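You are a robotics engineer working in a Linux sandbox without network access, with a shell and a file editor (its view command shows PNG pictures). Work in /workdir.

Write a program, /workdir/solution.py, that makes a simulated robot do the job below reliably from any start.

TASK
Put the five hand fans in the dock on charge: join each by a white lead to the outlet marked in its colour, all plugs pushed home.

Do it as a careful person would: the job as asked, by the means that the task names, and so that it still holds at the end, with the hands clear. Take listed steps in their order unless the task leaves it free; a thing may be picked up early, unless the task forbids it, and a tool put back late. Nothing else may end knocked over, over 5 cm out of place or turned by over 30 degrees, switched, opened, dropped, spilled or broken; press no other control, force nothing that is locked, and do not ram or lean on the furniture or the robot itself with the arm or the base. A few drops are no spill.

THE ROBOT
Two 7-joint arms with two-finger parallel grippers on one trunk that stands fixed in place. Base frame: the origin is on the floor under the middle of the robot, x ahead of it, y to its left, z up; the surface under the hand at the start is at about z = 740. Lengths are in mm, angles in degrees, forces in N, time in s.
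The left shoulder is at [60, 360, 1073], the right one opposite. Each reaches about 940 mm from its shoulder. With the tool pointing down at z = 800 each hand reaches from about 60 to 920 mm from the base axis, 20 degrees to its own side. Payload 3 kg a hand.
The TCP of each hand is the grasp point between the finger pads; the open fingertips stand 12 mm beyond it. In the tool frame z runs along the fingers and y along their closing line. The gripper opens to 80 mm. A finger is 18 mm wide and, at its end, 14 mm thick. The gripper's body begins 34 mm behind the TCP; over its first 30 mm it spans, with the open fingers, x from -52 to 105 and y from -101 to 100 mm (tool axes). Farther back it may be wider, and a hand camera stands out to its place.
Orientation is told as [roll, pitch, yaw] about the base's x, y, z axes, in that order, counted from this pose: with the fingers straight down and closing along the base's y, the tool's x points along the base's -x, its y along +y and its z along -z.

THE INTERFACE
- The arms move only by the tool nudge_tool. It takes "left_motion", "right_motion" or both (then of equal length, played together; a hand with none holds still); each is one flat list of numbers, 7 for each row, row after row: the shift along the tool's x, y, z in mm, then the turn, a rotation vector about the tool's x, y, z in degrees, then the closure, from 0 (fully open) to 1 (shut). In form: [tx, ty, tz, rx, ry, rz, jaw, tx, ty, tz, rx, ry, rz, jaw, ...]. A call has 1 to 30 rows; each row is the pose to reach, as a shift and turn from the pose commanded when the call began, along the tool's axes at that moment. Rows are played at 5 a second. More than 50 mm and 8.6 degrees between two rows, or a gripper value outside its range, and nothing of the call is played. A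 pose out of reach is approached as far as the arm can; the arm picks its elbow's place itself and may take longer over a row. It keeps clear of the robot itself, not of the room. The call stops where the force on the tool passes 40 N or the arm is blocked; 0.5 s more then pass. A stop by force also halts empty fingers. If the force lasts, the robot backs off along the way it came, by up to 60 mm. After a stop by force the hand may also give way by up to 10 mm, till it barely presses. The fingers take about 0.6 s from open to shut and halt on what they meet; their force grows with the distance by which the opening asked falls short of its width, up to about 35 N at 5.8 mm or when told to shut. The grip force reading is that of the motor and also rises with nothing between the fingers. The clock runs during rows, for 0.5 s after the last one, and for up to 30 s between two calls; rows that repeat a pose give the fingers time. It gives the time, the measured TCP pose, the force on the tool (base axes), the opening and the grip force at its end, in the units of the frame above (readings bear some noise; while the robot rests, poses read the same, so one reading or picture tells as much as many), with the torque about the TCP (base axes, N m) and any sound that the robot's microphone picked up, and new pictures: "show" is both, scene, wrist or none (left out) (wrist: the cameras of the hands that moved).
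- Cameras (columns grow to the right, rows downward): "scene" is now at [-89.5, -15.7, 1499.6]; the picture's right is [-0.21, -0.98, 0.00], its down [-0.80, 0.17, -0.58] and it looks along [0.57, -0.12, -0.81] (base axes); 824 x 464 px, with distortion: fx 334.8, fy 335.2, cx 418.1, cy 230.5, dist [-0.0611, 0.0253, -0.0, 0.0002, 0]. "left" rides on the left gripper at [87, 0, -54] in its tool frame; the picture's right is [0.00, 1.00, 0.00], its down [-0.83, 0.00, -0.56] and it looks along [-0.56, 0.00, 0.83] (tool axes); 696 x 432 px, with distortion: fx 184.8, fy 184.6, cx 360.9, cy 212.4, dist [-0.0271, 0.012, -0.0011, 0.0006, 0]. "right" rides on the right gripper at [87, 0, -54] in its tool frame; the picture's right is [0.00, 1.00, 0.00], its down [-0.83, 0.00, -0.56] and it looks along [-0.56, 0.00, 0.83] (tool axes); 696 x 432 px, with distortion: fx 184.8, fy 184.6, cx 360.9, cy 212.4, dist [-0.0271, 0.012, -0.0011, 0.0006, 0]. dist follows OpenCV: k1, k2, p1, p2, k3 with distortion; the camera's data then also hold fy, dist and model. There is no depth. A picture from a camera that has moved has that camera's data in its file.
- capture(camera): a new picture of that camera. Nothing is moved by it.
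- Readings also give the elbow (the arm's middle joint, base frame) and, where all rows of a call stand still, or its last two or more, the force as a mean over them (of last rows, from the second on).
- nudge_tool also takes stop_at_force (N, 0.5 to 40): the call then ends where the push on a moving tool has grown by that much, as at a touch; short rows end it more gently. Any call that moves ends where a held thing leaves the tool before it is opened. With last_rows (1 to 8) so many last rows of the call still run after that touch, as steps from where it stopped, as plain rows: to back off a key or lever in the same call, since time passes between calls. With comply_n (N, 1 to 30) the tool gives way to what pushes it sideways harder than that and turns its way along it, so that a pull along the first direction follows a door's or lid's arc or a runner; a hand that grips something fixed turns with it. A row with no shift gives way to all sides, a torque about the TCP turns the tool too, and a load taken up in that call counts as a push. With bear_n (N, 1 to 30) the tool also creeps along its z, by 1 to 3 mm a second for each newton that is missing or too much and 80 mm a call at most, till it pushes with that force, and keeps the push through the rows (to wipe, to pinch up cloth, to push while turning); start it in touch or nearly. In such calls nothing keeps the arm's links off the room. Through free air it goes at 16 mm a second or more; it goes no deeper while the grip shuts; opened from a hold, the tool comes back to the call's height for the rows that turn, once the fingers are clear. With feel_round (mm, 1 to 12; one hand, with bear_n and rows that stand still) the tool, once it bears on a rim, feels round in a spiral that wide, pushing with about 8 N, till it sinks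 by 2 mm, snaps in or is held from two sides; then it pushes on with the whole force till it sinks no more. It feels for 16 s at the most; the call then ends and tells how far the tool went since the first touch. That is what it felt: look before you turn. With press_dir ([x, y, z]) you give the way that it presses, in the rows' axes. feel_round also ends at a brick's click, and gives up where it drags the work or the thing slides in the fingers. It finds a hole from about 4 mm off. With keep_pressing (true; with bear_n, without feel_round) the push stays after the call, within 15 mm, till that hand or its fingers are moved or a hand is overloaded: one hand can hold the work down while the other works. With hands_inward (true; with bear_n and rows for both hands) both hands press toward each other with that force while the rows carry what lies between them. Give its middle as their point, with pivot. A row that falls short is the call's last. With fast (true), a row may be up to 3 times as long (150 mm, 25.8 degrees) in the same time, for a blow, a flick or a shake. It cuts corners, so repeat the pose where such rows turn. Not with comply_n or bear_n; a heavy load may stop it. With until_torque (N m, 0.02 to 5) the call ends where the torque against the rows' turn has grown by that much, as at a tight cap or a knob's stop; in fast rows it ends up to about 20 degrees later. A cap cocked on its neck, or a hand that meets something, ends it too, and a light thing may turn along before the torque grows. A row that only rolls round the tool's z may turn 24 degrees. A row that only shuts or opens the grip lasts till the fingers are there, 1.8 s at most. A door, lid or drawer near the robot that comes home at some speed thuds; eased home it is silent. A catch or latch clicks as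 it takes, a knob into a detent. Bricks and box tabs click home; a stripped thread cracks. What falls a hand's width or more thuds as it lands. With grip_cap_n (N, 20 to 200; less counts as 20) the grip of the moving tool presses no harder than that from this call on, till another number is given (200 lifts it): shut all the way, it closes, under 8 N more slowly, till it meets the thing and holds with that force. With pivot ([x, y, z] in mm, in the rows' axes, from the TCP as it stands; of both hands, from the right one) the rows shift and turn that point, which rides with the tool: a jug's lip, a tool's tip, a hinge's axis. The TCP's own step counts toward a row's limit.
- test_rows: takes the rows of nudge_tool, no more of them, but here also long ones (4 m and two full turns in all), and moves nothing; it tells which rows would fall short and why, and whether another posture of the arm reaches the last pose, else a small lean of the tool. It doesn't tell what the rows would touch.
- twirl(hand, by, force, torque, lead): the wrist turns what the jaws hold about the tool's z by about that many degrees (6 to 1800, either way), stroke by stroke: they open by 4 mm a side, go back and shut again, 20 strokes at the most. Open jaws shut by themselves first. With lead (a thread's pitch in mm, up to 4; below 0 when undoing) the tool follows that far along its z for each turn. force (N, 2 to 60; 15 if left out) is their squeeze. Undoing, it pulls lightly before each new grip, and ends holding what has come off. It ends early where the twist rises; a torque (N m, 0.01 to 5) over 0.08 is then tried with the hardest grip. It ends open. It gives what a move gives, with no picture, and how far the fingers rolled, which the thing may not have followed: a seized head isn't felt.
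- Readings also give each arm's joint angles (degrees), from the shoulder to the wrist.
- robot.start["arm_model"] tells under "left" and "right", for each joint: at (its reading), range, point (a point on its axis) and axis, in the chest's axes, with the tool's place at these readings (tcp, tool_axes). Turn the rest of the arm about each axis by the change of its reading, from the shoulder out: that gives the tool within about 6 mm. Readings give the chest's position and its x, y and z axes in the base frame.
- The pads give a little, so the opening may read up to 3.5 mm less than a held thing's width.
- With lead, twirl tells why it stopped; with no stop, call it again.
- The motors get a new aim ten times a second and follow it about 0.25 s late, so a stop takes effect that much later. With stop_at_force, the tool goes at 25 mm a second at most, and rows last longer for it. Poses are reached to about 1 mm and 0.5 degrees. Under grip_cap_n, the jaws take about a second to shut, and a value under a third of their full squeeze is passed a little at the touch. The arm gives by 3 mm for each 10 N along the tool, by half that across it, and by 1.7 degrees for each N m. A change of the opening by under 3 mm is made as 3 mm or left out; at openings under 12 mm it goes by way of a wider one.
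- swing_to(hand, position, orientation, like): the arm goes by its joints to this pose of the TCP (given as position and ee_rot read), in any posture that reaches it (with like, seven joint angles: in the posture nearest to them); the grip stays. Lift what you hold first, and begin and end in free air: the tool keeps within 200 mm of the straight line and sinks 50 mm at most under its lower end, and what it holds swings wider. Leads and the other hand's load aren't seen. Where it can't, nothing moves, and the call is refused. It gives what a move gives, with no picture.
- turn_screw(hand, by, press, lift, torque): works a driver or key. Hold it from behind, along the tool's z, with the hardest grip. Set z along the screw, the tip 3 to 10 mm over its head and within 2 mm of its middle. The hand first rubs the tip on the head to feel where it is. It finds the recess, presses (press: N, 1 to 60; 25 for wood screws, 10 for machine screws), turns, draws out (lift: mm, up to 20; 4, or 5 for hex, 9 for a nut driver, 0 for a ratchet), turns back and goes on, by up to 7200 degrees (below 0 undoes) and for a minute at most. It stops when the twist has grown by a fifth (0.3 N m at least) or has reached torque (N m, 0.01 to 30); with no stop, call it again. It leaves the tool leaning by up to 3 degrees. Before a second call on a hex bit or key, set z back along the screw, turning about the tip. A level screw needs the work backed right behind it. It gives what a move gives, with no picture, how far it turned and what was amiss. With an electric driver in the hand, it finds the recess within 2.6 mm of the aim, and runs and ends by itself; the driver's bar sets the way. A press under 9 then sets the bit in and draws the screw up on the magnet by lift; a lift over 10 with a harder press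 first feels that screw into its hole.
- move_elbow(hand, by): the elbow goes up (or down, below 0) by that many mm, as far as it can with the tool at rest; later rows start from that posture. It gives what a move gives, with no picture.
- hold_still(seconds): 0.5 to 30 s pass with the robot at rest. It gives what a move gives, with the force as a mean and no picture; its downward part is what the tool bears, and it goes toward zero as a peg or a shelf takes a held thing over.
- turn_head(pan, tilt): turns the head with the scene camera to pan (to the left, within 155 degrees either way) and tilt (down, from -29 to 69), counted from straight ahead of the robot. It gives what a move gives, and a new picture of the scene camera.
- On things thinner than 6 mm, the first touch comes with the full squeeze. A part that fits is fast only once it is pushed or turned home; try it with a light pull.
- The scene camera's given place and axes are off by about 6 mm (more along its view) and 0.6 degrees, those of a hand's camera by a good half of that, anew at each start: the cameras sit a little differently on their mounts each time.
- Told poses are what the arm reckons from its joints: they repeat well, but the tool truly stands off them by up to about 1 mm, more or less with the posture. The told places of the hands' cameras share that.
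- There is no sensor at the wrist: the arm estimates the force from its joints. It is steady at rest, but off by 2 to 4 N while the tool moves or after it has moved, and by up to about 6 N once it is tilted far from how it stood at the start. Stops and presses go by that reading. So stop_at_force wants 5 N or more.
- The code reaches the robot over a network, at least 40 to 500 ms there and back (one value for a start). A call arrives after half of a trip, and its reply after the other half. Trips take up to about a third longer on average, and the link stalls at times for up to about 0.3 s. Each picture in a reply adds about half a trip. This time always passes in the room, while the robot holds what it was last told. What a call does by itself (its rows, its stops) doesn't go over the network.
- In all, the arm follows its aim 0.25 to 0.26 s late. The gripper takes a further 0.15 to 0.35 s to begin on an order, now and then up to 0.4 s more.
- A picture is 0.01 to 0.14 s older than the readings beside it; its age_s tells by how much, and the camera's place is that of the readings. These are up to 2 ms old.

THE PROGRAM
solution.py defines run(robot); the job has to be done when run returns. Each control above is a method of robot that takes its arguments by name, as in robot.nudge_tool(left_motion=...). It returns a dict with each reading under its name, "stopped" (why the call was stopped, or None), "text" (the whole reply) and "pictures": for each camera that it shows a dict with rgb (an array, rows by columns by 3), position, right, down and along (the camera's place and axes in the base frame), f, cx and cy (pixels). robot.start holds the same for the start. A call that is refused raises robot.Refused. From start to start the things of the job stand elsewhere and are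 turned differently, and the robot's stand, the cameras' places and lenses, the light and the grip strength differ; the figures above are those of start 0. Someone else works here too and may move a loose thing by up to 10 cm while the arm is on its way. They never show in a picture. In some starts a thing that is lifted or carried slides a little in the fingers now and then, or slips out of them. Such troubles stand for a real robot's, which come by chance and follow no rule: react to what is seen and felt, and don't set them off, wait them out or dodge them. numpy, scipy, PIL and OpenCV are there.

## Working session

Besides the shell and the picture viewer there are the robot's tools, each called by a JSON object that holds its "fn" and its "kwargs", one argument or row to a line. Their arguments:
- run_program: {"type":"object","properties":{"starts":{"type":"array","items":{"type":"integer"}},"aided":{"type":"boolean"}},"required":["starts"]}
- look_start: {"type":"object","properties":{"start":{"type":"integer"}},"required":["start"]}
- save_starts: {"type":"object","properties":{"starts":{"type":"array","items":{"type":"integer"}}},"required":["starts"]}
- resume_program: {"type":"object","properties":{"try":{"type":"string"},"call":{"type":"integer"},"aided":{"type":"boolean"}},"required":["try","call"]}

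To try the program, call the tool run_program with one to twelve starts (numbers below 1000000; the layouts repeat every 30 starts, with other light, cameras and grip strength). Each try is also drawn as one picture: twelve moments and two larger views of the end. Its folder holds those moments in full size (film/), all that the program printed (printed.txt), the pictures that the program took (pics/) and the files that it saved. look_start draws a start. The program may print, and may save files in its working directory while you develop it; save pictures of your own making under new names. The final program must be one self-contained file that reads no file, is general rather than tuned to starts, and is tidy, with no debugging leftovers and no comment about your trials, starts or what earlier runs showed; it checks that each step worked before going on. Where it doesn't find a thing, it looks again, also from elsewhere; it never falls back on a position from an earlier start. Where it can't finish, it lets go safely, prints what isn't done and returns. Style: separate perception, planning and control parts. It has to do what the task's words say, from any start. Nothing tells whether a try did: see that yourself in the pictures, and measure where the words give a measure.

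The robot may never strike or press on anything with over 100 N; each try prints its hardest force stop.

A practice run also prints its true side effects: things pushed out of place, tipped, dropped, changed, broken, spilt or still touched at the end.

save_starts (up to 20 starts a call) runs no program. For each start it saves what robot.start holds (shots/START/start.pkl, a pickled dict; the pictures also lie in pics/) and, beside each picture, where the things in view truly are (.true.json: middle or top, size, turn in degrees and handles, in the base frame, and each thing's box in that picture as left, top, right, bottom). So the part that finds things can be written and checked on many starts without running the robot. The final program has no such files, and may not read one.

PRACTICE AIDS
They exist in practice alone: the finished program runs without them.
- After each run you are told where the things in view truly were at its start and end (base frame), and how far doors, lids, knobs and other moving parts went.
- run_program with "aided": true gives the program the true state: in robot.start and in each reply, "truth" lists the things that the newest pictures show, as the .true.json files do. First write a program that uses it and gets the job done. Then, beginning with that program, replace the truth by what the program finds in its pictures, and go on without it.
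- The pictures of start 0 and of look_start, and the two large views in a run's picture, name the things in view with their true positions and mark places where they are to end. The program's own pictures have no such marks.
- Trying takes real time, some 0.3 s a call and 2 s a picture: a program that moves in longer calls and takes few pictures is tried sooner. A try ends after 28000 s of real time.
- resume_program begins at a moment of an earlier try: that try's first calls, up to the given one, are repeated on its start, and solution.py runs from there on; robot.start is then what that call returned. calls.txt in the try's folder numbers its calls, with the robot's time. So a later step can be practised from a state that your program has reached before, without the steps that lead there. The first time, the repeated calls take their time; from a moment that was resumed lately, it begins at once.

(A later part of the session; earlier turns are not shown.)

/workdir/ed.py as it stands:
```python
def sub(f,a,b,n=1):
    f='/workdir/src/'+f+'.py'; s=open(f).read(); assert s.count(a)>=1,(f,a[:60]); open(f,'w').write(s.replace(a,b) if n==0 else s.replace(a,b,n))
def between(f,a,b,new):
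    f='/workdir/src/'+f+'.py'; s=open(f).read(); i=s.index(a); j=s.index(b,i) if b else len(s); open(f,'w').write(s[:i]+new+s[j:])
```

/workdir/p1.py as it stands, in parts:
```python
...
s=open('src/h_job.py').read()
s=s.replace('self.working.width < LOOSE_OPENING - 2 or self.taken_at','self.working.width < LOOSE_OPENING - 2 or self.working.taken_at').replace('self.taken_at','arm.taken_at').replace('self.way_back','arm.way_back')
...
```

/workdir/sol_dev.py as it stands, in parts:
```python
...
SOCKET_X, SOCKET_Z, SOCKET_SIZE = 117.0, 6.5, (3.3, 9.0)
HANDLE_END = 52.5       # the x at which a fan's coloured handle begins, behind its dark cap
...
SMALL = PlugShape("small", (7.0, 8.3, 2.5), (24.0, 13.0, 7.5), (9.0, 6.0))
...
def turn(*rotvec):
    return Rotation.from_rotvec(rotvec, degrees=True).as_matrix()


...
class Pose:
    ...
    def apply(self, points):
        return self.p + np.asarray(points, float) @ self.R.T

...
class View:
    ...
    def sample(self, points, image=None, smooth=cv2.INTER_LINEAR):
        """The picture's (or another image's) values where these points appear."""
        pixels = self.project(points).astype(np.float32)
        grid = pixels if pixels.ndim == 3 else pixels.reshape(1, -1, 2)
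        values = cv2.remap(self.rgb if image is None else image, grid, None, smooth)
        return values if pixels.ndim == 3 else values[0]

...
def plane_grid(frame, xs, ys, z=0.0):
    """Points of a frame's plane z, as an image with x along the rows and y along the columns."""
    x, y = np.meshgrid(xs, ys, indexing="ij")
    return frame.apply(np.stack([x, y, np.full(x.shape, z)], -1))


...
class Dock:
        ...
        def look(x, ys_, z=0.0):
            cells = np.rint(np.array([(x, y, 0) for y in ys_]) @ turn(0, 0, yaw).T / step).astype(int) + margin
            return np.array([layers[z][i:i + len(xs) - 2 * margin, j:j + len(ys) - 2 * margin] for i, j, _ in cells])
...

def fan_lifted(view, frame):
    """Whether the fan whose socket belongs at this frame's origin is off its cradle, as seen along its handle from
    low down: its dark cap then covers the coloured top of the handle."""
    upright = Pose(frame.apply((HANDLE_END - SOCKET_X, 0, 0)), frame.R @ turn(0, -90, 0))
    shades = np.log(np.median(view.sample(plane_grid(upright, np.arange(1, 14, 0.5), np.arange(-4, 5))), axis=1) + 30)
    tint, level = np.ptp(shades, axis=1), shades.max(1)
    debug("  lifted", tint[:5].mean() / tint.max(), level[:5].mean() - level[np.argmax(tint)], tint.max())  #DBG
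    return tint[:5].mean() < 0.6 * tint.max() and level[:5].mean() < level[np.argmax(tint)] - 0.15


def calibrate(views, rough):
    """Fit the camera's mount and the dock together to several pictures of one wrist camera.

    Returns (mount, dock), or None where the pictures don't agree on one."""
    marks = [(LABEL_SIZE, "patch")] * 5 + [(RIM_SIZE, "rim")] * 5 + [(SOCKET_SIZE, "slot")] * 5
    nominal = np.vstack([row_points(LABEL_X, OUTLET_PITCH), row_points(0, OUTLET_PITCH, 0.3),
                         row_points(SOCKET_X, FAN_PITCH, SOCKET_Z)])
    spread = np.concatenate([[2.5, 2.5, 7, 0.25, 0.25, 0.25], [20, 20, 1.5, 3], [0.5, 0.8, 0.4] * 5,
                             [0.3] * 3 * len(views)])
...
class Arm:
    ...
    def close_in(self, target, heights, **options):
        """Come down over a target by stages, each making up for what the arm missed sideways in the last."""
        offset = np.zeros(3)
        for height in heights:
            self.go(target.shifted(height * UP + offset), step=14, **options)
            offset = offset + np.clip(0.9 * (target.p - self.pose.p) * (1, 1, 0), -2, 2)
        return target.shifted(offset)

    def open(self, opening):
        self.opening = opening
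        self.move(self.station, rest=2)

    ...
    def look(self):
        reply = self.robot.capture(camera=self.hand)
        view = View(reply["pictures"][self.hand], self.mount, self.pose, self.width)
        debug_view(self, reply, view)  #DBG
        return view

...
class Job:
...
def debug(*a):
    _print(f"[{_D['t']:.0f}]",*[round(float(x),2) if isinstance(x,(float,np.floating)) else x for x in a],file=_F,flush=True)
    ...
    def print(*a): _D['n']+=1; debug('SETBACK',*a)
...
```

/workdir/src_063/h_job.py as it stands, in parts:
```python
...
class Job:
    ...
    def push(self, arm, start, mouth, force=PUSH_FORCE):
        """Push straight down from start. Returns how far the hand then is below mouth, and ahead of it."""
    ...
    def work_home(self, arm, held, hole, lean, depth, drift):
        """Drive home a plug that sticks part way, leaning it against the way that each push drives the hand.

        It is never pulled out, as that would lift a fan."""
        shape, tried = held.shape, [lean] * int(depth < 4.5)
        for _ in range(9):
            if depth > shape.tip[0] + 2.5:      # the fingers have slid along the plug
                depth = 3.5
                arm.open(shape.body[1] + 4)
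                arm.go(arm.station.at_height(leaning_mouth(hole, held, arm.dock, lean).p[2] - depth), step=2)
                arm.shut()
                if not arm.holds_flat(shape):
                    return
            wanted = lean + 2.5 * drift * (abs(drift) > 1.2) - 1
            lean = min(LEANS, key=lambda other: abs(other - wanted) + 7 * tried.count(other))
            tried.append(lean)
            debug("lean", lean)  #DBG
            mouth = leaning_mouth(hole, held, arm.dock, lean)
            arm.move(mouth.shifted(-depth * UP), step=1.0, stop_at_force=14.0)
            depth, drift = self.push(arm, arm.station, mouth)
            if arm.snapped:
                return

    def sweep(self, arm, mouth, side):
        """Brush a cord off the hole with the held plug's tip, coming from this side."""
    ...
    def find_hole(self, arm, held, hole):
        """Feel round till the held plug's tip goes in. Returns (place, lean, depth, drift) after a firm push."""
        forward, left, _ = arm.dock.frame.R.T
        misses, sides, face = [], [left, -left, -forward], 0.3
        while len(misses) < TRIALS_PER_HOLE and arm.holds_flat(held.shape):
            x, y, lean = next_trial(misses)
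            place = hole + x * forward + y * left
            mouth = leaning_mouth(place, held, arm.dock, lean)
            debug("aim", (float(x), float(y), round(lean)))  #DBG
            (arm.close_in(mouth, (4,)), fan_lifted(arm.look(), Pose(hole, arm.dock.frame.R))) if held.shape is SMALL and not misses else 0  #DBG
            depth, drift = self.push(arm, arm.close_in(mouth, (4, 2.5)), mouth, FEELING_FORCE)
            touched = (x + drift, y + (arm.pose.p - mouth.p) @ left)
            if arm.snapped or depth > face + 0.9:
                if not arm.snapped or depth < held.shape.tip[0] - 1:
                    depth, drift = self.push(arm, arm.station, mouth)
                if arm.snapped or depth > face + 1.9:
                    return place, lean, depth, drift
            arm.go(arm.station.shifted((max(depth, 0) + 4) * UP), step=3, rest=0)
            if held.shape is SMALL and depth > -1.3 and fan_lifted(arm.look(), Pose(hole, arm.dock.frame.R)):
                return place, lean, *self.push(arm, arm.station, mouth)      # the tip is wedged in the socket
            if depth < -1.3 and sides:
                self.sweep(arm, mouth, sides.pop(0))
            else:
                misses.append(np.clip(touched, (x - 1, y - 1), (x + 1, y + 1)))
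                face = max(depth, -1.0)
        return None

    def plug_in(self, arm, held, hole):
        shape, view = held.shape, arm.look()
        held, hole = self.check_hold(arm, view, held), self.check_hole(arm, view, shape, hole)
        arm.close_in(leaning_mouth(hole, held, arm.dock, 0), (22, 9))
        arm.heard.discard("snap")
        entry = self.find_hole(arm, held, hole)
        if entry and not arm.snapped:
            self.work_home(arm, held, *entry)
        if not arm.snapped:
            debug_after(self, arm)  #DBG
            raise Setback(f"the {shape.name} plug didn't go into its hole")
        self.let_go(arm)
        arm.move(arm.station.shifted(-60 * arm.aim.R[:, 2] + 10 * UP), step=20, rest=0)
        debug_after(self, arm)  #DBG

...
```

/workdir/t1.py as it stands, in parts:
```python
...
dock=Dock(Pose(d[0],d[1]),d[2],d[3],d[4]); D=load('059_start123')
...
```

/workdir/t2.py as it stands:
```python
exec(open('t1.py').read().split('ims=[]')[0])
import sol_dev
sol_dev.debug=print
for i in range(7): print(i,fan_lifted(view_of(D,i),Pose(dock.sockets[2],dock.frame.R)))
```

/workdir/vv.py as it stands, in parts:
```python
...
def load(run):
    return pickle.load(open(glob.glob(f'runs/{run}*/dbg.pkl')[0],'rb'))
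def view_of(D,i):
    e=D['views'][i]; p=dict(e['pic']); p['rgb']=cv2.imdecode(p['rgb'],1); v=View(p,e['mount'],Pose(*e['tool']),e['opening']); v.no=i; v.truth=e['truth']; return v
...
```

View /workdir/v/m.png

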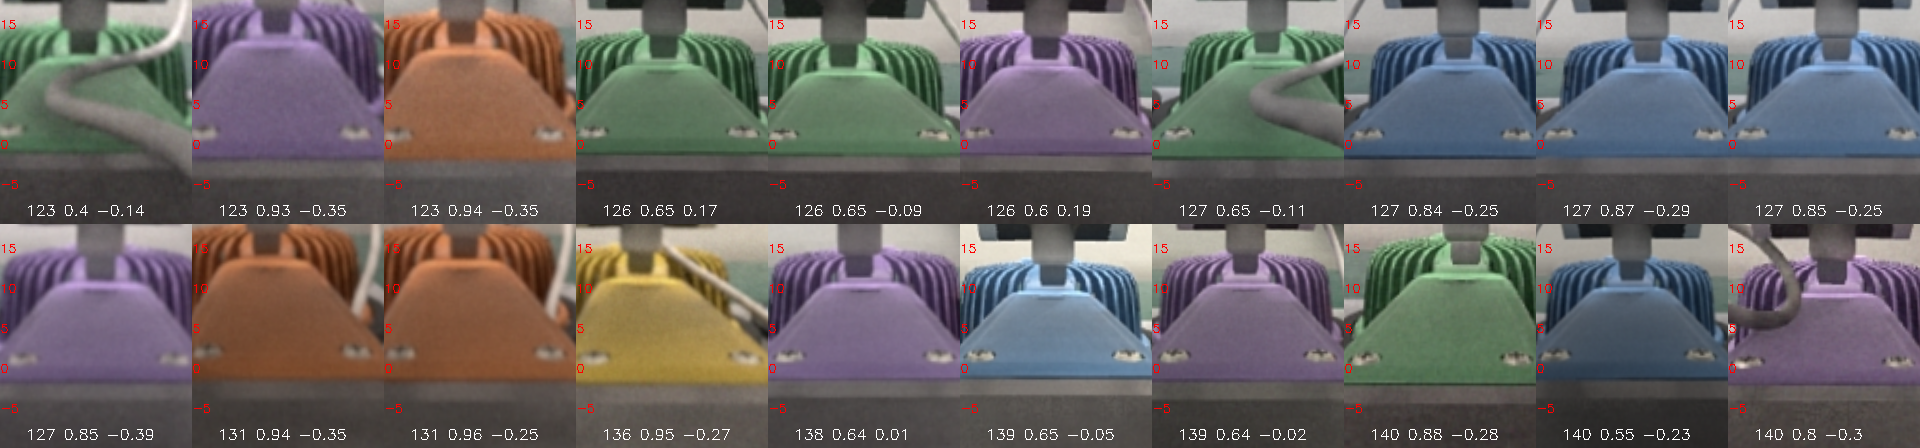

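```bash
cd /workdir && python3 - <<'E'
from ed import *
between('c_dock','def fan_lifted(','def calibrate(','''def fan_lifted(view, frame):
    """Whether the fan whose socket belongs at this frame's origin is off its cradle, as seen along its handle from
    low down: the border between its dark cap and its coloured handle then stands too high."""
    upright = Pose(frame.apply((HANDLE_END - SOCKET_X, 0, 0)), frame.R @ turn(0, -90, 0))
    heights = np.arange(-6, 14, 0.5)
    shades = np.log(view.sample(plane_grid(upright, heights, np.arange(-8, 9))) + 30)
    tint = np.percentile(np.ptp(shades, axis=2), 60, axis=1)
    rise, too_high = tint[4:] - tint[:-4], heights[2:-2] > 1.6
    debug("  lifted", rise[~too_high].max() / rise[too_high].max(), rise[too_high].max())  #DBG
    return rise[~too_high].max() < 0.4 * rise[too_high].max()


''')
sub('h_job','''                if not arm.snapped or depth < held.shape.tip[0] - 1:
                    depth, drift = self.push(arm, arm.station, mouth)
''','''                depth, drift = self.push(arm, arm.station, mouth)
''')
sub('h_job','''        It is never pulled out, as that would lift a fan."""
        shape, tried = held.shape, [lean] * int(depth < 4.5)
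        for _ in range(9):
''','''        A plug snaps in some way before it is home. It is never pulled out, as that would lift a fan."""
        shape, tried, since_snap = held.shape, [lean] * int(depth < 4.5), 0
        for _ in range(9):
            since_snap += arm.snapped
            if arm.snapped and (depth > shape.tip[0] - 0.9 or since_snap > 4):
                return
''')
sub('h_job','''            depth, drift = self.push(arm, arm.station, mouth)
            if arm.snapped:
                return

''','''            depth, drift = self.push(arm, arm.station, mouth)

''')
sub('h_job','''        if entry and not arm.snapped:
''','''        if entry:
''')
sub('h_job','''            (arm.close_in(mouth, (4,)), fan_lifted(arm.look(), Pose(hole, arm.dock.frame.R))) if held.shape is SMALL and not misses else 0  #DBG
''','')
E
python3 build.py && python3 t2.py && cat > t4.py <<'E'
from vv import *
import re, sol_dev
out=[]; sol_dev.debug=lambda *a: out.append(a[1:])
for f in sorted(glob.glob('runs/063_*/log.txt')):
    D=load(f[5:17])
    for l in open(f):
        m=re.match(r'\[(\d+)\]   lifted',l)
        if m:
            i=min(range(len(D['views'])),key=lambda i:abs(D['views'][i]['t']-int(m[1])-.3)); v=view_of(D,i)
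            d=[s['dock'] for s in D['surveys'] if D['views'][s['views'][-1]]['hand']==D['views'][i]['hand']][0]; dock=Dock(Pose(d[0],d[1]),d[2],d[3],d[4])
            fan_lifted(v,Pose(min(dock.sockets,key=lambda s:np.linalg.norm(s-v.tool.p)),dock.frame.R))
print(len(out),np.array(sorted(out)[:8]).round(2))
E
python3 t4.py; sed -n '/def work_home/,/def sweep/p' src/h_job.py
```

```text
  lifted 1.8597468 0.08788444
0 False
  lifted 0.05416593 0.1694911
1 True
  lifted 0.0571878 0.15831041
2 True
  lifted 0.04808916 0.1460165
3 True
  lifted 2.510897 0.08092299
4 False
  lifted 2.2091243 0.07562095
5 False
  lifted 57.07095 0.0039341897
6 False
99 [[1.15 0.09]
 [1.66 0.16]
 [1.7  0.08]
 [1.72 0.08]
 [1.76 0.07]
 [1.82 0.07]
 [1.97 0.08]
 [1.97 0.06]]
    def work_home(self, arm, held, hole, lean, depth, drift):
        """Drive home a plug that sticks part way, leaning it against the way that each push drives the hand.

        A plug snaps in some way before it is home. It is never pulled out, as that would lift a fan."""
        shape, tried, since_snap = held.shape, [lean] * int(depth < 4.5), 0
        for _ in range(9):
            since_snap += arm.snapped
            if arm.snapped and (depth > shape.tip[0] - 0.9 or since_snap > 4):
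                return
            if depth > shape.tip[0] + 2.5:      # the fingers have slid along the plug
                depth = 3.5
                arm.open(shape.body[1] + 4)
                arm.go(arm.station.at_height(leaning_mouth(hole, held, arm.dock, lean).p[2] - depth), step=2)
                arm.shut()
                if not arm.holds_flat(shape):
                    return
            wanted = lean + 2.5 * drift * (abs(drift) > 1.2) - 1
            lean = min(LEANS, key=lambda other: abs(other - wanted) + 7 * tried.count(other))
            tried.append(lean)
            debug("lean", lean)  #DBG
            mouth = leaning_mouth(hole, held, arm.dock, lean)
            arm.move(mouth.shifted(-depth * UP), step=1.0, stop_at_force=14.0)
            depth, drift = self.push(arm, arm.station, mouth)

    def sweep(self, arm, mouth, side):
```

```bash
cd /workdir && cat build.py && python3 build.py final && awk 'length>120{print FILENAME":"FNR": "length}' solution.py; wc solution.py; python3 - <<'E'
import ast,re,collections
s=open('/workdir/solution.py').read(); t=ast.parse(s)
words=collections.Counter(re.findall(r'[A-Za-z_]\w*',s))
for n in ast.walk(t):
    if isinstance(n,(ast.FunctionDef,ast.ClassDef)) and words[n.name]<2: print('unused def',n.name)
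    if isinstance(n,ast.FunctionDef):
        loads={x.id for x in ast.walk(n) if isinstance(x,ast.Name) and isinstance(x.ctx,ast.Load)}
        for a in n.args.args:
            if a.arg not in loads and a.arg!='self': print('unused arg',n.name,a.arg)
        for x in ast.walk(n):
            if isinstance(x,ast.Name) and isinstance(x.ctx,ast.Store) and x.id not in loads and x.id!='_': print('unused local',n.name,x.id)
    if isinstance(n,ast.Attribute) and isinstance(n.ctx,ast.Store) and not any(isinstance(y,ast.Attribute) and y.attr==n.attr and isinstance(y.ctx,ast.Load) for y in ast.walk(t)): print('unused attr',n.attr)
for n in t.body:
    if isinstance(n,ast.Assign):
        for x in ast.walk(n):
            if isinstance(x,ast.Name) and isinstance(x.ctx,ast.Store) and words[x.id]<2: print('unused const',x.id)
    if isinstance(n,(ast.Import,ast.ImportFrom)):
        for a in n.names:
            if words[a.asname or a.name]<2: print('unused import',a.name)
E
grep -n -i -E "debug|dbg|truth|_D\b|pickle|open\(" solution.py | head
```

```text
import glob,sys,re
final='final' in sys.argv
src=''.join(open(f).read() for f in sorted(glob.glob('/workdir/src/*.py')))
if final: src=''.join(l for l in src.splitlines(True) if '#DBG' not in l)
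else: src+=open('/workdir/dbg.py').read()
open('/workdir/solution.py' if 'out' in sys.argv or final else '/workdir/sol_dev.py','w').write(src)
solution.py:43: 121
solution.py:798: 121
solution.py:949: 121
solution.py:1052: 123
solution.py:1292: 121
solution.py:1477: 121
solution.py:1478: 121
solution.py:1536: 123
solution.py:2053: 121
solution.py:2110: 122
solution.py:2222: 124
solution.py:2241: 122
solution.py:2401: 125
  2483  16029 129462 solution.py
unused local silhouette corners
unused def __matmul__
unused arg check_hole shape
1699:    def open(self, opening):
1989:        arm.open(min(arm.width + 9, FULL_OPENING))
2052:                arm.open(plug.shape.body[1] + 3)
2062:        arm.open(plug.shape.body[1] + (4 if arm.width > plug.shape.body[1] - 2 else 9))     # room to fall flat
2080:            arm.open(max(grasp.opening, arm.opening))
2294:                arm.open(shape.body[1] + 4)
```

```bash
cd /workdir && cat src/c_dock.py src/e_table.py
```

```text
# ============================================================================
# Perception: the dock
# ============================================================================

@dataclass
class Dock:
    frame: Pose
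    outlets: np.ndarray = None      # the holes' mouths, in the order of ROW
    sockets: np.ndarray = None
    outlet_of_fan: list = None
    edge: float = -np.inf           # the table's near edge, as x in the dock's frame

    @property
    def table(self):
        return self.frame.p[2] - HUB_HEIGHT

    @property
    def yaw(self):
        return heading(self.frame.R[:, 0])


def row_points(x, pitch, z=0.0):
    return np.array([(x, k * pitch, z) for k in ROW])


def locate_dock(view, table):
    """The dock's rough frame from afar and a score: a dark hub with five labels, five fans on a light plate."""
    step, margin = 3.0, 100
    xs, ys = np.arange(0, 1150, step), np.arange(-750, 750, step)
    base = Pose(vec(0, 0, table + HUB_HEIGHT), np.eye(3))
    shades = np.log(view.rgb + 20)
    layers = {z: view.sample(plane_grid(base, xs, ys, z), shades) for z in (0.0, SOCKET_Z, PLATE_HEIGHT - HUB_HEIGHT)}
    best = (-np.inf, None)
    for yaw in range(-45, 46, 3):
        def look(x, ys_, z=0.0):
            cells = np.rint(np.array([(x, y, 0) for y in ys_]) @ turn(0, 0, yaw).T / step).astype(int) + margin
            return np.array([layers[z][i:i + len(xs) - 2 * margin, j:j + len(ys) - 2 * margin] for i, j, _ in cells])
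        between = ROW[1:] + 0.5
        plate = look(85, between * FAN_PITCH, PLATE_HEIGHT - HUB_HEIGHT)
        handles = look(100, ROW * FAN_PITCH, SOCKET_Z)
        light = plate.min(axis=(0, 3))
        hub = look(3, between * OUTLET_PITCH).mean(axis=(0, 3))
        labels = np.sort(look(LABEL_X, ROW * OUTLET_PITCH).mean(3), axis=0)[:2].mean(0)
        gaps = look(LABEL_X, between * OUTLET_PITCH).mean(axis=(0, 3))
        colourful = np.ptp(handles - plate.mean(0), axis=3).mean(0)
        score = np.minimum(light - hub, 1.0) + 2 * (labels - gaps) + 3 * colourful
        i, j = np.unravel_index(np.argmax(score), score.shape)
        if score[i, j] > best[0]:
            best = (score[i, j], Pose(vec(xs[i + margin], ys[j + margin], base.p[2]), turn(0, 0, yaw)))
    return best[1], best[0]


def locate_labels(view, rough):
    """The dock's frame from one close picture of the hub's row of labels, and their least colour contrast."""
    xs, ys = np.arange(-70.0, 36.0), np.arange(-160.0, 161.0)
    best = (-np.inf, rough)
    for yaw in np.arange(-7.0, 7.5):
        frame = rough.nudged(vec(0, 0, 0, 0, 0, yaw))
        patch = view.sample(plane_grid(frame, xs, ys))
        inner = cv2.blur(patch, (33, 13))
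        around = (cv2.blur(patch, (43, 21)) * 43 * 21 - inner * 33 * 13) / (43 * 21 - 33 * 13)
        contrast = np.linalg.norm(inner - around, axis=2)
        row = np.array([contrast[:, 110 + int(k * OUTLET_PITCH):211 + int(k * OUTLET_PITCH)] for k in ROW])
        score = row.mean(0) + row.min(0)
        i, j = np.unravel_index(np.argmax(score), score.shape)
        if score[i, j] > best[0]:
            best = (score[i, j], frame.nudged(vec(xs[i] - LABEL_X, ys[110 + j], 0, 0, 0, 0)))
    return best[1], best[0] / 2


def match_outline(view, frame, centre, size, kind, reach):
    """Where a level rectangle near centre appears: (pixel, contrast), or None.

    kind is "patch" (a colour of its own), "slot" (darker than around) or "rim" (a light line)."""
    step, width = 0.25, 0.7
    half = [np.arange(-n, n + 1) * step for n in np.ceil((vec(*size) / 2 + 3 * width) / step)]
    x, y = np.meshgrid(np.abs(half[0]) - size[0] / 2, np.abs(half[1]) - size[1] / 2, indexing="ij")
    d = np.maximum(x, y) / width
    kernel = ((1 - d * d) if kind == "rim" else d) * np.exp(-d * d / 2)
    kernel = np.where(kernel > 0, kernel / kernel[kernel > 0].sum(), -kernel / kernel[kernel < 0].sum())
    n = int(reach / step)
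    spans = [np.arange(-(len(h) // 2) - n, len(h) // 2 + n + 1) * step for h in half]
    grid = plane_grid(frame, centre[0] + spans[0], centre[1] + spans[1], centre[2])
    if not view.sees(grid[::4, ::4]).all():
        return None
    response = cv2.filter2D(view.sample(grid, smooth=cv2.INTER_CUBIC), -1, kernel.astype(np.float32))
    response = response[len(half[0]) // 2:, len(half[1]) // 2:][:2 * n + 1, :2 * n + 1]
    score = np.linalg.norm(response, axis=2) if kind == "patch" else response.mean(2)
    cell = peak(score)
    if cell is None or score.max() < 10:
        return None
    return view.project(frame.apply(centre + np.append((cell - n) * step, 0))), float(score.max())


def find_middle(view, frame, xs, half_width):
    """The y, in this frame, about which the picture of a strip of its plane is most nearly its own mirror image."""
    step, reach = 0.25, 12
    n = int(half_width / step)
    patch = view.sample(plane_grid(frame, np.arange(*xs, 0.5), np.arange(-n - reach, n + reach + 1) * step))
    misfit = []
    for k in range(2 * reach + 1):
        slope = np.gradient(cv2.GaussianBlur(patch[:, k:k + 2 * n + 1], (0, 0), 1.5), axis=1)
        misfit.append((slope * slope[:, ::-1]).sum())
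    return (np.argmin(misfit) - reach) * step


def fan_lifted(view, frame):
    """Whether the fan whose socket belongs at this frame's origin is off its cradle, as seen along its handle from
    low down: the border between its dark cap and its coloured handle then stands too high."""
    upright = Pose(frame.apply((HANDLE_END - SOCKET_X, 0, 0)), frame.R @ turn(0, -90, 0))
    heights = np.arange(-6, 14, 0.5)
    shades = np.log(view.sample(plane_grid(upright, heights, np.arange(-8, 9))) + 30)
    tint = np.percentile(np.ptp(shades, axis=2), 60, axis=1)
    rise, too_high = tint[4:] - tint[:-4], heights[2:-2] > 1.6
    debug("  lifted", rise[~too_high].max() / rise[too_high].max(), rise[too_high].max())  #DBG
    return rise[~too_high].max() < 0.4 * rise[too_high].max()


def calibrate(views, rough):
    """Fit the camera's mount and the dock together to several pictures of one wrist camera.

    Returns (mount, dock), or None where the pictures don't agree on one."""
    marks = [(LABEL_SIZE, "patch")] * 5 + [(RIM_SIZE, "rim")] * 5 + [(SOCKET_SIZE, "slot")] * 5
    nominal = np.vstack([row_points(LABEL_X, OUTLET_PITCH), row_points(0, OUTLET_PITCH, 0.3),
                         row_points(SOCKET_X, FAN_PITCH, SOCKET_Z)])
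    spread = np.concatenate([[2.5, 2.5, 7, 0.25, 0.25, 0.25], [20, 20, 1.5, 3], [0.5, 0.8, 0.4] * 5,
                             [0.3] * 3 * len(views)])

    def unpack(x):
        points = nominal.copy()
        points[10:] += x[10:25].reshape(5, 3)
        cameras = [v.told.nudged(x[:6]).shifted(d) for v, d in zip(views, x[25:].reshape(-1, 3))]
        return rough.nudged(vec(*x[6:9], 0, 0, x[9])), points, cameras

    def misfit(x, found):
        frame, points, cameras = unpack(x)
        pixels = [v.project(frame.apply(points), camera) for v, camera in zip(views, cameras)]
        return np.concatenate([(pixels[i][k] - pixel) / 0.15 for i, k, pixel in found] + [x / spread])

    x = np.zeros(len(spread))
    for n_views, n_marks, reach in ((1, 5, 12), (len(views), 5, 9), (len(views), 5, 5), (len(views), 15, 3),
                                    (len(views), 15, 2.5)):
        frame, points, cameras = unpack(x)
        found = []
        for i, view in enumerate(views[:n_views]):
            view.camera = cameras[i]
            for k in range(n_marks):
                steep = unit(view.camera.p - frame.apply(points[k]))[2] > 0.4
                match = steep and match_outline(view, frame, points[k], *marks[k], reach + 2 * (k >= 10))
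                if match:
                    found.append((i, k, match[0]))
        if len(found) < 3:
            return None
        fit = least_squares(misfit, x, args=(found,), loss="soft_l1", x_scale=spread, max_nfev=40)
        x = fit.x
    errors = np.linalg.norm(fit.fun[:2 * len(found)].reshape(-1, 2), axis=1) * 0.15
    if (errors < 0.5).sum() < 7 * len(views):
        return None
    frame, points, cameras = unpack(x)
    for view, camera in zip(views, cameras):
        view.camera = camera
    return x[:6], Dock(frame, frame.apply(points[5:10]), frame.apply(points[10:]), match_colours(views, frame))


def match_colours(views, frame):
    """For each fan, the outlet whose label has its hue."""
    def hues(centres, half_size):
        result = []
        for centre in centres:
            points = frame.apply(centre + box_corners(-half_size, half_size))
            colour = np.median(np.vstack([v.sample(points)[v.sees(points)] for v in views]), axis=0)
            result.append(unit(np.log(colour + 10) - np.log(colour + 10).mean()))
        return np.array(result)
    fans = hues(row_points(90, FAN_PITCH, SOCKET_Z), vec(10, 6, 0))
    labels = hues(row_points(LABEL_X, OUTLET_PITCH), vec(2, 8, 0))
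    return list(linear_sum_assignment(-fans @ labels.T)[1])


# ============================================================================
# Perception: the leads on the table
# ============================================================================

STEPS = np.array([(3, 0), (3, 1), (2, 1), (2, 2), (1, 2), (1, 3)])
STEPS = np.vstack([STEPS @ np.linalg.matrix_power([[0, 1], [-1, 0]], k) for k in range(4)])
STEP_ANGLES = np.degrees(np.arctan2(STEPS[:, 1], STEPS[:, 0]))


def oriented(profile, angle, radius):
    """A filter kernel from a profile(along, across), in cells."""
    x, y = np.mgrid[-radius:radius + 1, -radius:radius + 1]
    c, s, _ = direction(angle)
    return profile(c * x + s * y, c * y - s * x).astype(np.float32)


def cord_profile(along, across):
    kernel = (1 - (across / 1.3) ** 2) * np.exp(-0.5 * (across / 1.3) ** 2 - 0.5 * (along / 2.0) ** 2)
    return np.where(kernel > 0, kernel / kernel[kernel > 0].sum(), -kernel / kernel[kernel < 0].sum())


def plug_profile(along, across):
    body = (abs(along) < 6.5) & (abs(across) < 2.3)
    flanks = (abs(along) < 9) & (abs(across) > 5.5) & (abs(across) < 7.5)
    beyond = (abs(along) > 11.5) & (abs(along) < 14) & (abs(across) > 1.5) & (abs(across) < 5)
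    return body / body.sum() - 0.35 * flanks / flanks.sum() - 0.35 * beyond / beyond.sum()


class Survey:
    """What some pictures from above show on the table: white cells, the run of cords, and the plugs."""
    CELL = 2.0
    WELL_SEEN = 450.0       # the cost (distance times slant) up to which a view is trusted to show every plug
    XS, YS = np.arange(-280.0, 300.0, CELL), np.arange(-640.0, 640.0, CELL)

    def __init__(self, views, dock, boxes=DOCK_BOXES):
        self.dock, self.boxes, self.pictures = dock, boxes, views
        self.views = [view.without([dock.frame.apply(box_corners(*box)) for box in boxes]) for view in views]
        grid = plane_grid(dock.frame, self.XS, self.YS, CORD_RADIUS + 1 - HUB_HEIGHT)
        self.cost = np.full(grid.shape[:2], np.inf)
        self.white = np.zeros(grid.shape[:2], np.float32)
        self.colour = np.zeros(grid.shape, np.float32)
        self.ridge = np.zeros((len(STEPS) // 2,) + grid.shape[:2], np.float32)
        seeds = []
        for view in self.views:
            seeds += self._add(view, grid)
        self.known = np.isfinite(self.cost)
        self.plugs = self._identify(seeds)

    def _add(self, view, grid):
        ray = view.camera.p - grid
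        slant = np.linalg.norm(ray, axis=2) / ray[..., 2]
        valid = view.sees(grid) & (slant < 2.2)
        level = np.where(valid, view.sample(grid, view.whiteness), 9).astype(np.float32)
        ground = cv2.morphologyEx(level, cv2.MORPH_OPEN, np.ones((21, 21), np.uint8))
        white = np.clip((level - ground - 0.25) / 0.5, 0, 1) * valid
        inside = cv2.distanceTransform(valid.astype(np.uint8), cv2.DIST_L2, 3)
        cost = np.where(valid, slant ** 2 * ray[..., 2] + 60 * np.maximum(5 - inside, 0), np.inf)
        better = cost < self.cost
        self.cost[better], self.white[better] = cost[better], white[better]
        self.colour[better] = view.sample(grid)[better]
        for k, ridge in enumerate(self.ridge):
            ridge[better] = cv2.filter2D(white, -1, oriented(cord_profile, STEP_ANGLES[k], 5))[better]
        angles = np.arange(0, 180, 15)
        match = np.array([cv2.filter2D(white, -1, oriented(plug_profile, a, 15)) for a in angles])
        top = match.max(0)
        cells = np.argwhere((top > 0.62) & (top == ndimage.maximum_filter(top, 9)))
        return [(cost[i, j], i, j, angles[np.argmax(match[:, i, j])]) for i, j in cells]

    def _identify(self, seeds):
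        found, tried = [], []
        for cost, i, j, angle in sorted(seeds):
            place = self.place((i, j))
            settled = any(p.score > 0.6 and np.linalg.norm(p.spine(7)[1:-1] - place, axis=1).min() < 11 for p in found)
            poor = cost > min(1.6 * self.cost[i, j], self.WELL_SEEN + 150)
            if settled or poor or any(np.linalg.norm(place - t) < 3 for t in tried):
                continue
            tried.append(place)
            plug = identify_plug(self.views, place, self.dock.yaw + angle, self.dock.table)
            if plug and plug.score > 0.38:
                found.append(plug)
        plugs = []
        for plug in sorted(found, key=lambda p: -p.score):
            if all(np.linalg.norm(plug.spine(7)[2:-2, None] - p.spine(7)[1:-1], axis=2).min() > 7 for p in plugs):
                plugs.append(plug)
        return plugs

    def place(self, cells):
        cells = np.asarray(cells)
        return self.dock.frame.apply(np.stack([self.XS[cells[..., 0]], self.YS[cells[..., 1]],
                                               np.full(cells.shape[:-1], CORD_RADIUS - HUB_HEIGHT)], -1))

    def cell(self, points):
        local = self.dock.frame.local(points)
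        return tuple(np.clip(np.rint((local[..., k] - axis[0]) / self.CELL), 0, len(axis) - 1).astype(int)
                     for k, axis in enumerate((self.XS, self.YS)))

    def shows_well(self, point):
        return self.cost[self.cell(point)] < self.WELL_SEEN

    def front_edge(self):
        """The table's near edge, as x in the dock's frame: the first marked change of colour toward the robot."""
        shades = np.log(self.colour + 20)
        bare = self.known & (self.white < 0.1)
        rows = [i for i, x in enumerate(self.XS) if x < -90 and bare[i].sum() > 60]
        profile = np.array([np.median(shades[i][bare[i]], axis=0) for i in rows])
        change = np.linalg.norm(profile[4:] - profile[:-4], axis=1)
        marked = (change > 0.35 * change.max()) & (change == ndimage.maximum_filter(change, 9))
        return self.XS[rows[2 + np.flatnonzero(marked)[-1]]]

    @cached_property
    def _network(self):
        """A graph of (cell, heading) in which steps along a cord are cheap and bends and gaps are dear."""
        passable = cv2.dilate((self.white > 0.4).astype(np.uint8), np.ones((5, 5), np.uint8))
        passable[:4] = passable[-4:] = passable[:, :4] = passable[:, -4:] = 0
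        cells = np.argwhere(passable)
        number = np.full(passable.shape, -1)
        number[tuple(cells.T)] = np.arange(len(cells))
        sources, targets, costs, n = [], [], [], len(STEPS)
        for k, step in enumerate(STEPS):
            start = np.flatnonzero(number[tuple((cells + step).T)] >= 0)
            trail = [tuple((cells[start] + np.rint(step * share).astype(int)).T) for share in (0.5, 1.0)]
            lack = np.mean([1 - np.clip(self.ridge[k % (n // 2)][t] / 0.6, 0, 1) for t in trail], axis=0)
            gap = np.mean([1 - self.white[t] for t in trail], axis=0)
            cost = np.linalg.norm(step) * self.CELL * (0.1 + lack ** 2 + 4 * gap ** 2)
            for bend in range(-2, 3):
                sources.append(start * n + (k + bend) % n)
                targets.append(number[trail[1]] * n + k)
                costs.append(cost + 0.8 * bend ** 2 + 0.5 * (abs(bend) > 1))
        graph = sparse.csr_matrix((np.concatenate(costs), (np.concatenate(sources), np.concatenate(targets))),
                                  shape=(len(cells) * n,) * 2)
        return cells, graph

    def _nodes(self, plug, sign):
        cells, _ = self._network
        near = np.flatnonzero(np.linalg.norm((self.place(cells) - plug.tail)[:, :2], axis=1) < 3.5)
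        ways = np.flatnonzero(abs(wrap(STEP_ANGLES + self.dock.yaw - heading(sign * plug.axis))) < 25)
        return (near[:, None] * len(STEPS) + ways).ravel()

    def trace(self, plug, others):
        """For each other plug, (doubt, points) of the best run of cord from this plug to it."""
        cells, graph = self._network
        sources = self._nodes(plug, -1)
        runs = [(np.inf, None)] * len(others)
        if len(sources):
            cost, before, _ = dijkstra(graph, indices=sources, min_only=True, return_predecessors=True, limit=400)
            for k, other in enumerate(others):
                ends = self._nodes(other, 1)
                if len(ends) and np.isfinite(cost[ends].min()):
                    path = [ends[np.argmin(cost[ends])]]
                    while before[path[-1]] >= 0:
                        path.append(before[path[-1]])
                    points = self.place(cells[np.array(path[::-1]) // len(STEPS)])
                    length = np.linalg.norm(np.diff(points, axis=0), axis=1).sum()
                    runs[k] = (cost[path[0]] - 0.1 * length + 0.5 * abs(length - CORD_LENGTH), points)
        return runs


def plug_at(view, plug):
    """A plug as one close picture shows it where it was seen before, or None if it isn't there."""
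    seen = best_of(refit([view], Plug(plug.shape, plug.pose.shifted(shift * plug.axis)), (4, 3, 2, 1.5))
                   for shift in (0, -3, 3))
    if seen.score > 0.5 and apart(seen, plug) < 6:
        return seen
    return plug if rate_filling([view], Plug(plug.shape, plug.pose, 1.0)).score > 0.55 else None


def plug_near(view, plug, dock):
    """A plug that may have slid and swung a little since it was laid down flat, or None."""
    found = [refit([view], Plug(plug.shape, plug.pose.shifted(shift * plug.axis)), (4, 3, 2, 1.5))
             for shift in (0, -4, 4, -8, 8)]
    if best_of(found).score < 0.7:
        found += [other for other in Survey([view], dock).plugs if other.shape is plug.shape and apart(other, plug) < 35]
    return best_of(found) if best_of(found).score > 0.35 else None


@dataclass(eq=False)
class Lead:
    """A lead's plugs, as far as they lie on the table, and the run of its cord where it could be followed."""
    small: Plug = None
    large: Plug = None
    cord: np.ndarray = None
    doubt: float = 0.0
    socket: np.ndarray = None       # where its small plug is home, once it is
    lane: float = 0.0               # from then on, the y in the dock's frame over which its cord can be lifted

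    def plug(self, shape):
        return self.small if shape is SMALL else self.large

    @property
    def plugs(self):
        return [plug for plug in (self.small, self.large) if plug]

    @property
    def certainty(self):
        return sum(plug.score for plug in self.plugs) + (self.socket is not None)

    @property
    def middle(self):
        if self.cord is not None:
            return self.cord.mean(0)
        return np.mean([plug.tail - 60 * plug.axis for plug in self.plugs], axis=0)


def apart(a, b, limit=np.inf):
    """How unlike two plugs lie."""
    if not (a and b):
        return limit
    return min(np.linalg.norm(a.pose.p - b.pose.p) + 0.2 * abs(wrap(heading(a.axis) - heading(b.axis))), limit)


def unlike(a, b):
    return apart(a.small, b.small, 100) + apart(a.large, b.large, 100)


def pair_plugs(survey, earlier, count):
    """Group the plugs into leads: by the run of the cords, by lying side by side, and by the earlier grouping.

    Plugs that were seen earlier and lie where this survey shows little are kept. A doubtful plug on its own is
    taken for a lead only if there are fewer than count without it."""
    plugs = survey.plugs + [old for lead in earlier for old in lead.plugs if not survey.shows_well(old.pose.p)
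                            and all(np.linalg.norm(old.pose.p - p.pose.p) > 16 for p in survey.plugs)]
    smalls, larges = ([p for p in plugs if p.shape is shape] for shape in (SMALL, LARGE))
    starts = [Lead(small) for small in smalls] + [Lead(socket=old.socket) for old in earlier if old.socket is not None]
    runs = [survey.trace(small, larges) for small in smalls]
    cost = np.full((len(starts) + len(larges),) * 2, 60.0)
    cost[len(starts):, len(larges):] = 0
    for (i, start), (j, large) in itertools.product(enumerate(starts), enumerate(larges)):
        if start.small:
            beside = start.small.pose.local(large.pose.p)
            hints = [0.3 * unlike(Lead(start.small, large), old) for old in earlier]
            hints.append(5 + 2 * np.hypot(beside[0], abs(beside[1]) - 38)
                         + 60 * np.linalg.norm(start.small.axis - large.axis))
            cost[i, j] = 0.7 * min(runs[i][j][0], 130) + min(60, *hints) + 40 * (1.5 - start.small.score - large.score)
            if min(start.small.score, large.score) > 0.6 and apart(start.small, large) < CORD_LENGTH:
                cost[i, j] = min(cost[i, j], 105 + 0.08 * cost[i, j])
        else:
            seen = tether_evidence(survey, large, start.socket) if large in survey.plugs else 0.4
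            debug("  tether", survey.dock.frame.local(large.pose.p)[:2].round(), seen) if seen and large in survey.plugs else 0  #DBG
            cost[i, j] = (15 + 100 * max(0.75 - large.score, 0) + 170 * max(0.62 - seen, 0)
                          + 200 * (np.linalg.norm(large.tail - start.socket) > CORD_LENGTH + 40))
            for old in earlier:
                mine = old.socket is start.socket
                cost[i, j] += 0.15 * apart(large, old.large, 200) if mine else 35 * (apart(large, old.large) < 10)
    leads = []
    for i, j in zip(*linear_sum_assignment(cost)):
        lead = starts[i] if i < len(starts) else Lead()
        lead.large, lead.doubt = larges[j] if j < len(larges) else None, cost[i, j]
        if lead.small and lead.large and runs[i][j][0] < 100:
            lead.cord = runs[i][j][1]
        if lead.socket is not None or lead.plugs:
            leads.append(lead)
    leads.sort(key=lambda lead: -lead.certainty)
    return [lead for k, lead in enumerate(leads) if k < count or lead.certainty > 0.58]
```

```bash
cd /workdir && grep -n -v "#DBG" src/*.py | awk -F: '{l=$0; sub(/^[^:]*:[^:]*:/,"",l); if(length(l)>120) print $1":"$2": "l}'; cat src/e_trail.py | head -130
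```

```text
src/a_base.py:43: DOCK_BOXES = [((-29, -120, -HUB_HEIGHT), (28, 120, 1)), ((26, -296, -HUB_HEIGHT), (240, 296, PLATE_HEIGHT - HUB_HEIGHT))]
src/e_table.py:174:         found += [other for other in Survey([view], dock).plugs if other.shape is plug.shape and apart(other, plug) < 35]
src/e_trail.py:71:     cords = [follow_cord(survey.pictures, survey.dock, one.tail, -one.axis, 150)[0] * (1, 1, 0) for one in (plug, other)]
src/f_plan.py:50:         return Station(after.p + turn(0, 0, swing) @ (self.p - before.p), self.yaw + swing, self.tilt).at_height(self.p[2])
src/f_plan.py:290:     spots = plane_grid(survey.dock.frame, np.arange(*span, 10.0), np.arange(-450, 451, 15.0), -HUB_HEIGHT).reshape(-1, 3)
src/f_plan.py:476:     return [start.toward(lifted, 0.35).at_height(landing[2] + 125), lifted, above(foot, top), *[above(landing, top)] * 6,
src/f_plan.py:477:             down, down.toward(over, 0.4).at_height(landing[2] + 285), down.toward(over, 0.8).at_height(landing[2] + 205)]
src/f_plan.py:535:            for height, angle in ((60, 0), (125, 0.4 * roll), (125, roll), (125, roll), (70, lean), (20, lean), (12, lean))]
src/h_job.py:308:                 arm.move(arm.station.shifted(40 * UP), replace(arm.station, roll=0.0).shifted(100 * UP), step=12, rest=0)
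src/h_job.py:367:         start, way = (tether + 33 * UP, UP) if tether is not None else (self.lead.plugs[0].tail, -self.lead.plugs[0].axis)
src/h_job.py:486:         if grasp and self.untried(arm, grasp) and self.can_insert(arm, self.route(arm, grasp.station), grasp.station, hole):
src/h_job.py:505:         if faces_tip(arm.station, plug) and self.can_insert(arm, [], leaning_station(arm.hand, plug, relief.table), hole):
src/h_job.py:676:         side = offset if abs(offset) > 190 else ROW[fan] or (-plug.axis[1] if plug and shape is SMALL else self.working.side)


# ============================================================================
# Perception: a cord in space
# ============================================================================

CORD_STEP = 5.0
HIGHEST_ARCH = 125.0        # over the hub
BENDS = np.array([(0, 0, 0)] + [size * direction(a) for size, count in ((0.14, 6), (0.34, 9))
                                for a in np.arange(count) * 360 / count])[:, :2]


def inside_boxes(points, boxes, margin=0.0):
    low, high = np.array(boxes, float).transpose(1, 0, 2)
    return ((points[..., None, :] > low - margin) & (points[..., None, :] < high + margin)).all(-1).any(-1)


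def cord_evidence(views, points, ways):
    """How clearly the pictures show a white cord through these points along these ways, from 0 to 1."""
    total, weights = np.zeros(len(points)), np.full(len(points), 0.25)
    for view in views:
        pixels = view.project(points)
        along = view.project(points + ways) - pixels
        distance = np.linalg.norm(points - view.camera.p, axis=1)
        across = along[:, ::-1] * (1, -1) / (np.linalg.norm(along, axis=1)[:, None] + 1e-9)
        across *= (1.6 + CORD_RADIUS * view.focal[0] / np.maximum(view.camera.local(points)[:, 2], 40))[:, None]
        grid = (pixels + across * vec(0, -1, 1, -0.45, 0.45)[:, None, None]).astype(np.float32)
        middle, left, right, *flanks = cv2.remap(view.whiteness, grid, None, cv2.INTER_LINEAR)
        lighter = np.clip((middle - np.maximum(left, right)) / 0.3, 0, 1)
        borders = [np.clip(np.maximum(abs(flank - beside), middle - beside) / 0.2, 0, 1)
                   for flank, beside in zip(flanks, (left, right))]
        pale = np.clip((middle - view.white_level + 1.05) / 0.35, 0, 1)
        weight = cv2.remap(view.clear, grid[:1], None, cv2.INTER_NEAREST)[0] * np.minimum(220 / distance, 1) ** 3
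        total += weight * pale * (0.2 + 0.35 * lighter + 0.45 * borders[0] * borders[1])
        weights += weight
    return total / weights


def follow_cord(views, dock, start, way, length, goal=None):
    """The run of the cord that leaves this point this way, by a beam search through all the pictures.

    With a goal, it has to end there. Returns its points and the evidence for each."""
    points, ways, merit, trail = start[None], way[None], np.zeros(1), []
    for left in np.arange(length - CORD_STEP, -1, -CORD_STEP):
        side = np.cross(ways, np.where(abs(ways[:, 2:]) < 0.8, UP, UP[::-1]))
        side /= np.linalg.norm(side, axis=1)[:, None]
        ways = (ways[:, None] + BENDS @ np.stack([side, np.cross(ways, side)], 1)).reshape(-1, 3)
        ways /= np.linalg.norm(ways, axis=1)[:, None]
        parents, bends = np.divmod(np.arange(len(ways)), len(BENDS))
        points = points[parents] + CORD_STEP * ways
        local, evidence = dock.frame.local(points), cord_evidence(views, points, ways)
        solid = inside_boxes(local, DOCK_BOXES[:2], -2) | (local[:, 2] < 0.5 - HUB_HEIGHT) & (local[:, 0] > dock.edge)
        merit = merit[parents] + evidence - 1.5 * (BENDS[bends] ** 2).sum(1) - solid - (local[:, 2] > HIGHEST_ARCH)
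        if goal is not None:
            merit -= 0.1 * np.maximum(np.linalg.norm(points - goal, axis=1) - 0.97 * left - 12, 0)
        order = np.argsort(-merit)[:3000]
        cells = np.rint(np.hstack([points[order] / 1.5, ways[order] / 0.3])).astype(np.int64) @ 1009 ** np.arange(6)
        keep = order[np.sort(np.unique(cells, return_index=True)[1])[:450]]
        points, ways, merit = points[keep], ways[keep], merit[keep]
        trail.append((parents[keep], points, evidence[keep]))
    index, run = 0, []
    for parents, points, evidence in reversed(trail):
        run.append((*points[index], evidence[index]))
        index = parents[index]
    run = np.array(run[::-1])
    return run[:, :3], run[:, 3]


def first_crossing(survey, plug, other):
    """Where the cords from two plugs first cross: (point, the one's way there, the other's), or None."""
    cords = [follow_cord(survey.pictures, survey.dock, one.tail, -one.axis, 150)[0] * (1, 1, 0) for one in (plug, other)]
    meetings = np.argwhere(np.linalg.norm(cords[0][:, None] - cords[1], axis=2) < 6)
    if not len(meetings):
        return None
    ends = [cord[k] for cord, k in zip(cords, meetings[0])]
    ways = [unit(end - (cord[k - 4] if k > 3 else one.tail * (1, 1, 0)))
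            for cord, k, end, one in zip(cords, meetings[0], ends, (plug, other))]
    slant = np.cross(*ways)[2]
    if abs(slant) < 0.25:
        return None
    point = ends[0] + ways[0] * np.cross(ends[1] - ends[0], ways[1])[2] / slant
    return point + (survey.dock.table + 2 * CORD_RADIUS) * UP, *ways


def cord_height(views, point, way):
    """The height of a level cord near this point, from how it shifts sideways between these pictures."""
    across, offsets, found = np.cross(UP, way), np.arange(-9, 9.01, 0.1), []
    grid = point + offsets[:, None, None] * across + np.arange(-4, 5)[:, None] * way
    for view in [view for view in views if view.sees(grid).all()] or views:
        profile = -ndimage.gaussian_filter1d(view.sample(grid, view.whiteness).mean(1), 16, order=2)
        ray = point - view.camera.p
        found.append((ray @ across / -ray[2], offsets[np.argmax(profile - (abs(offsets) > 4.5))]))
    return point[2] + np.polyfit(*np.transpose(found), 1)[0]


def lies_under(views, point, way, other_way):
    """Whether the cord that passes a crossing this way lies lower, to both sides of it, than the other one."""
    span = 8 / abs(np.cross(way, other_way)[2])
    own, other = (np.mean([cord_height(views, point + side * span * along, along) for side in (1, -1)])
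                  for along in (way, other_way))
    debug("heights", own - point[2] + 4, other - point[2] + 4)  #DBG
    return own < other - 0.5


def follow_tether(survey, plug, socket):
    return follow_cord(survey.pictures, survey.dock, plug.tail, -plug.axis, CORD_LENGTH - 25, socket + 55 * UP)


def tether_evidence(survey, plug, socket):
    """How clearly a cord runs from this plug on the table to the plug that stands in this socket, from 0 to 1."""
    if np.linalg.norm(plug.tail - socket - 55 * UP) > CORD_LENGTH - 15:
        return 0.0
    _, evidence = follow_tether(survey, plug, socket)
    return (evidence.mean() + evidence[:40].mean()) / 2


def find_lane(survey, plug, socket):
    """The y, in the dock's frame, toward which a plugged cord can be lifted without catching under a fan's loop:
    the side on which it passes the loops if it lies low there, else that of its free plug."""
    cord, evidence = follow_tether(survey, plug, socket)
    cord, row = survey.dock.frame.local(cord), survey.dock.frame.local(socket)[1]
    k = np.argmax(cord[:, 0] > 12)
    debug("  lane", cord[k], evidence[:k + 1].mean())  #DBG
    if k and cord[k, 2] < 15 and evidence[:k + 1].mean() > 0.5:
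        return row + 1.5 * (cord[k, 1] - row)
    return cord[0, 1]
```

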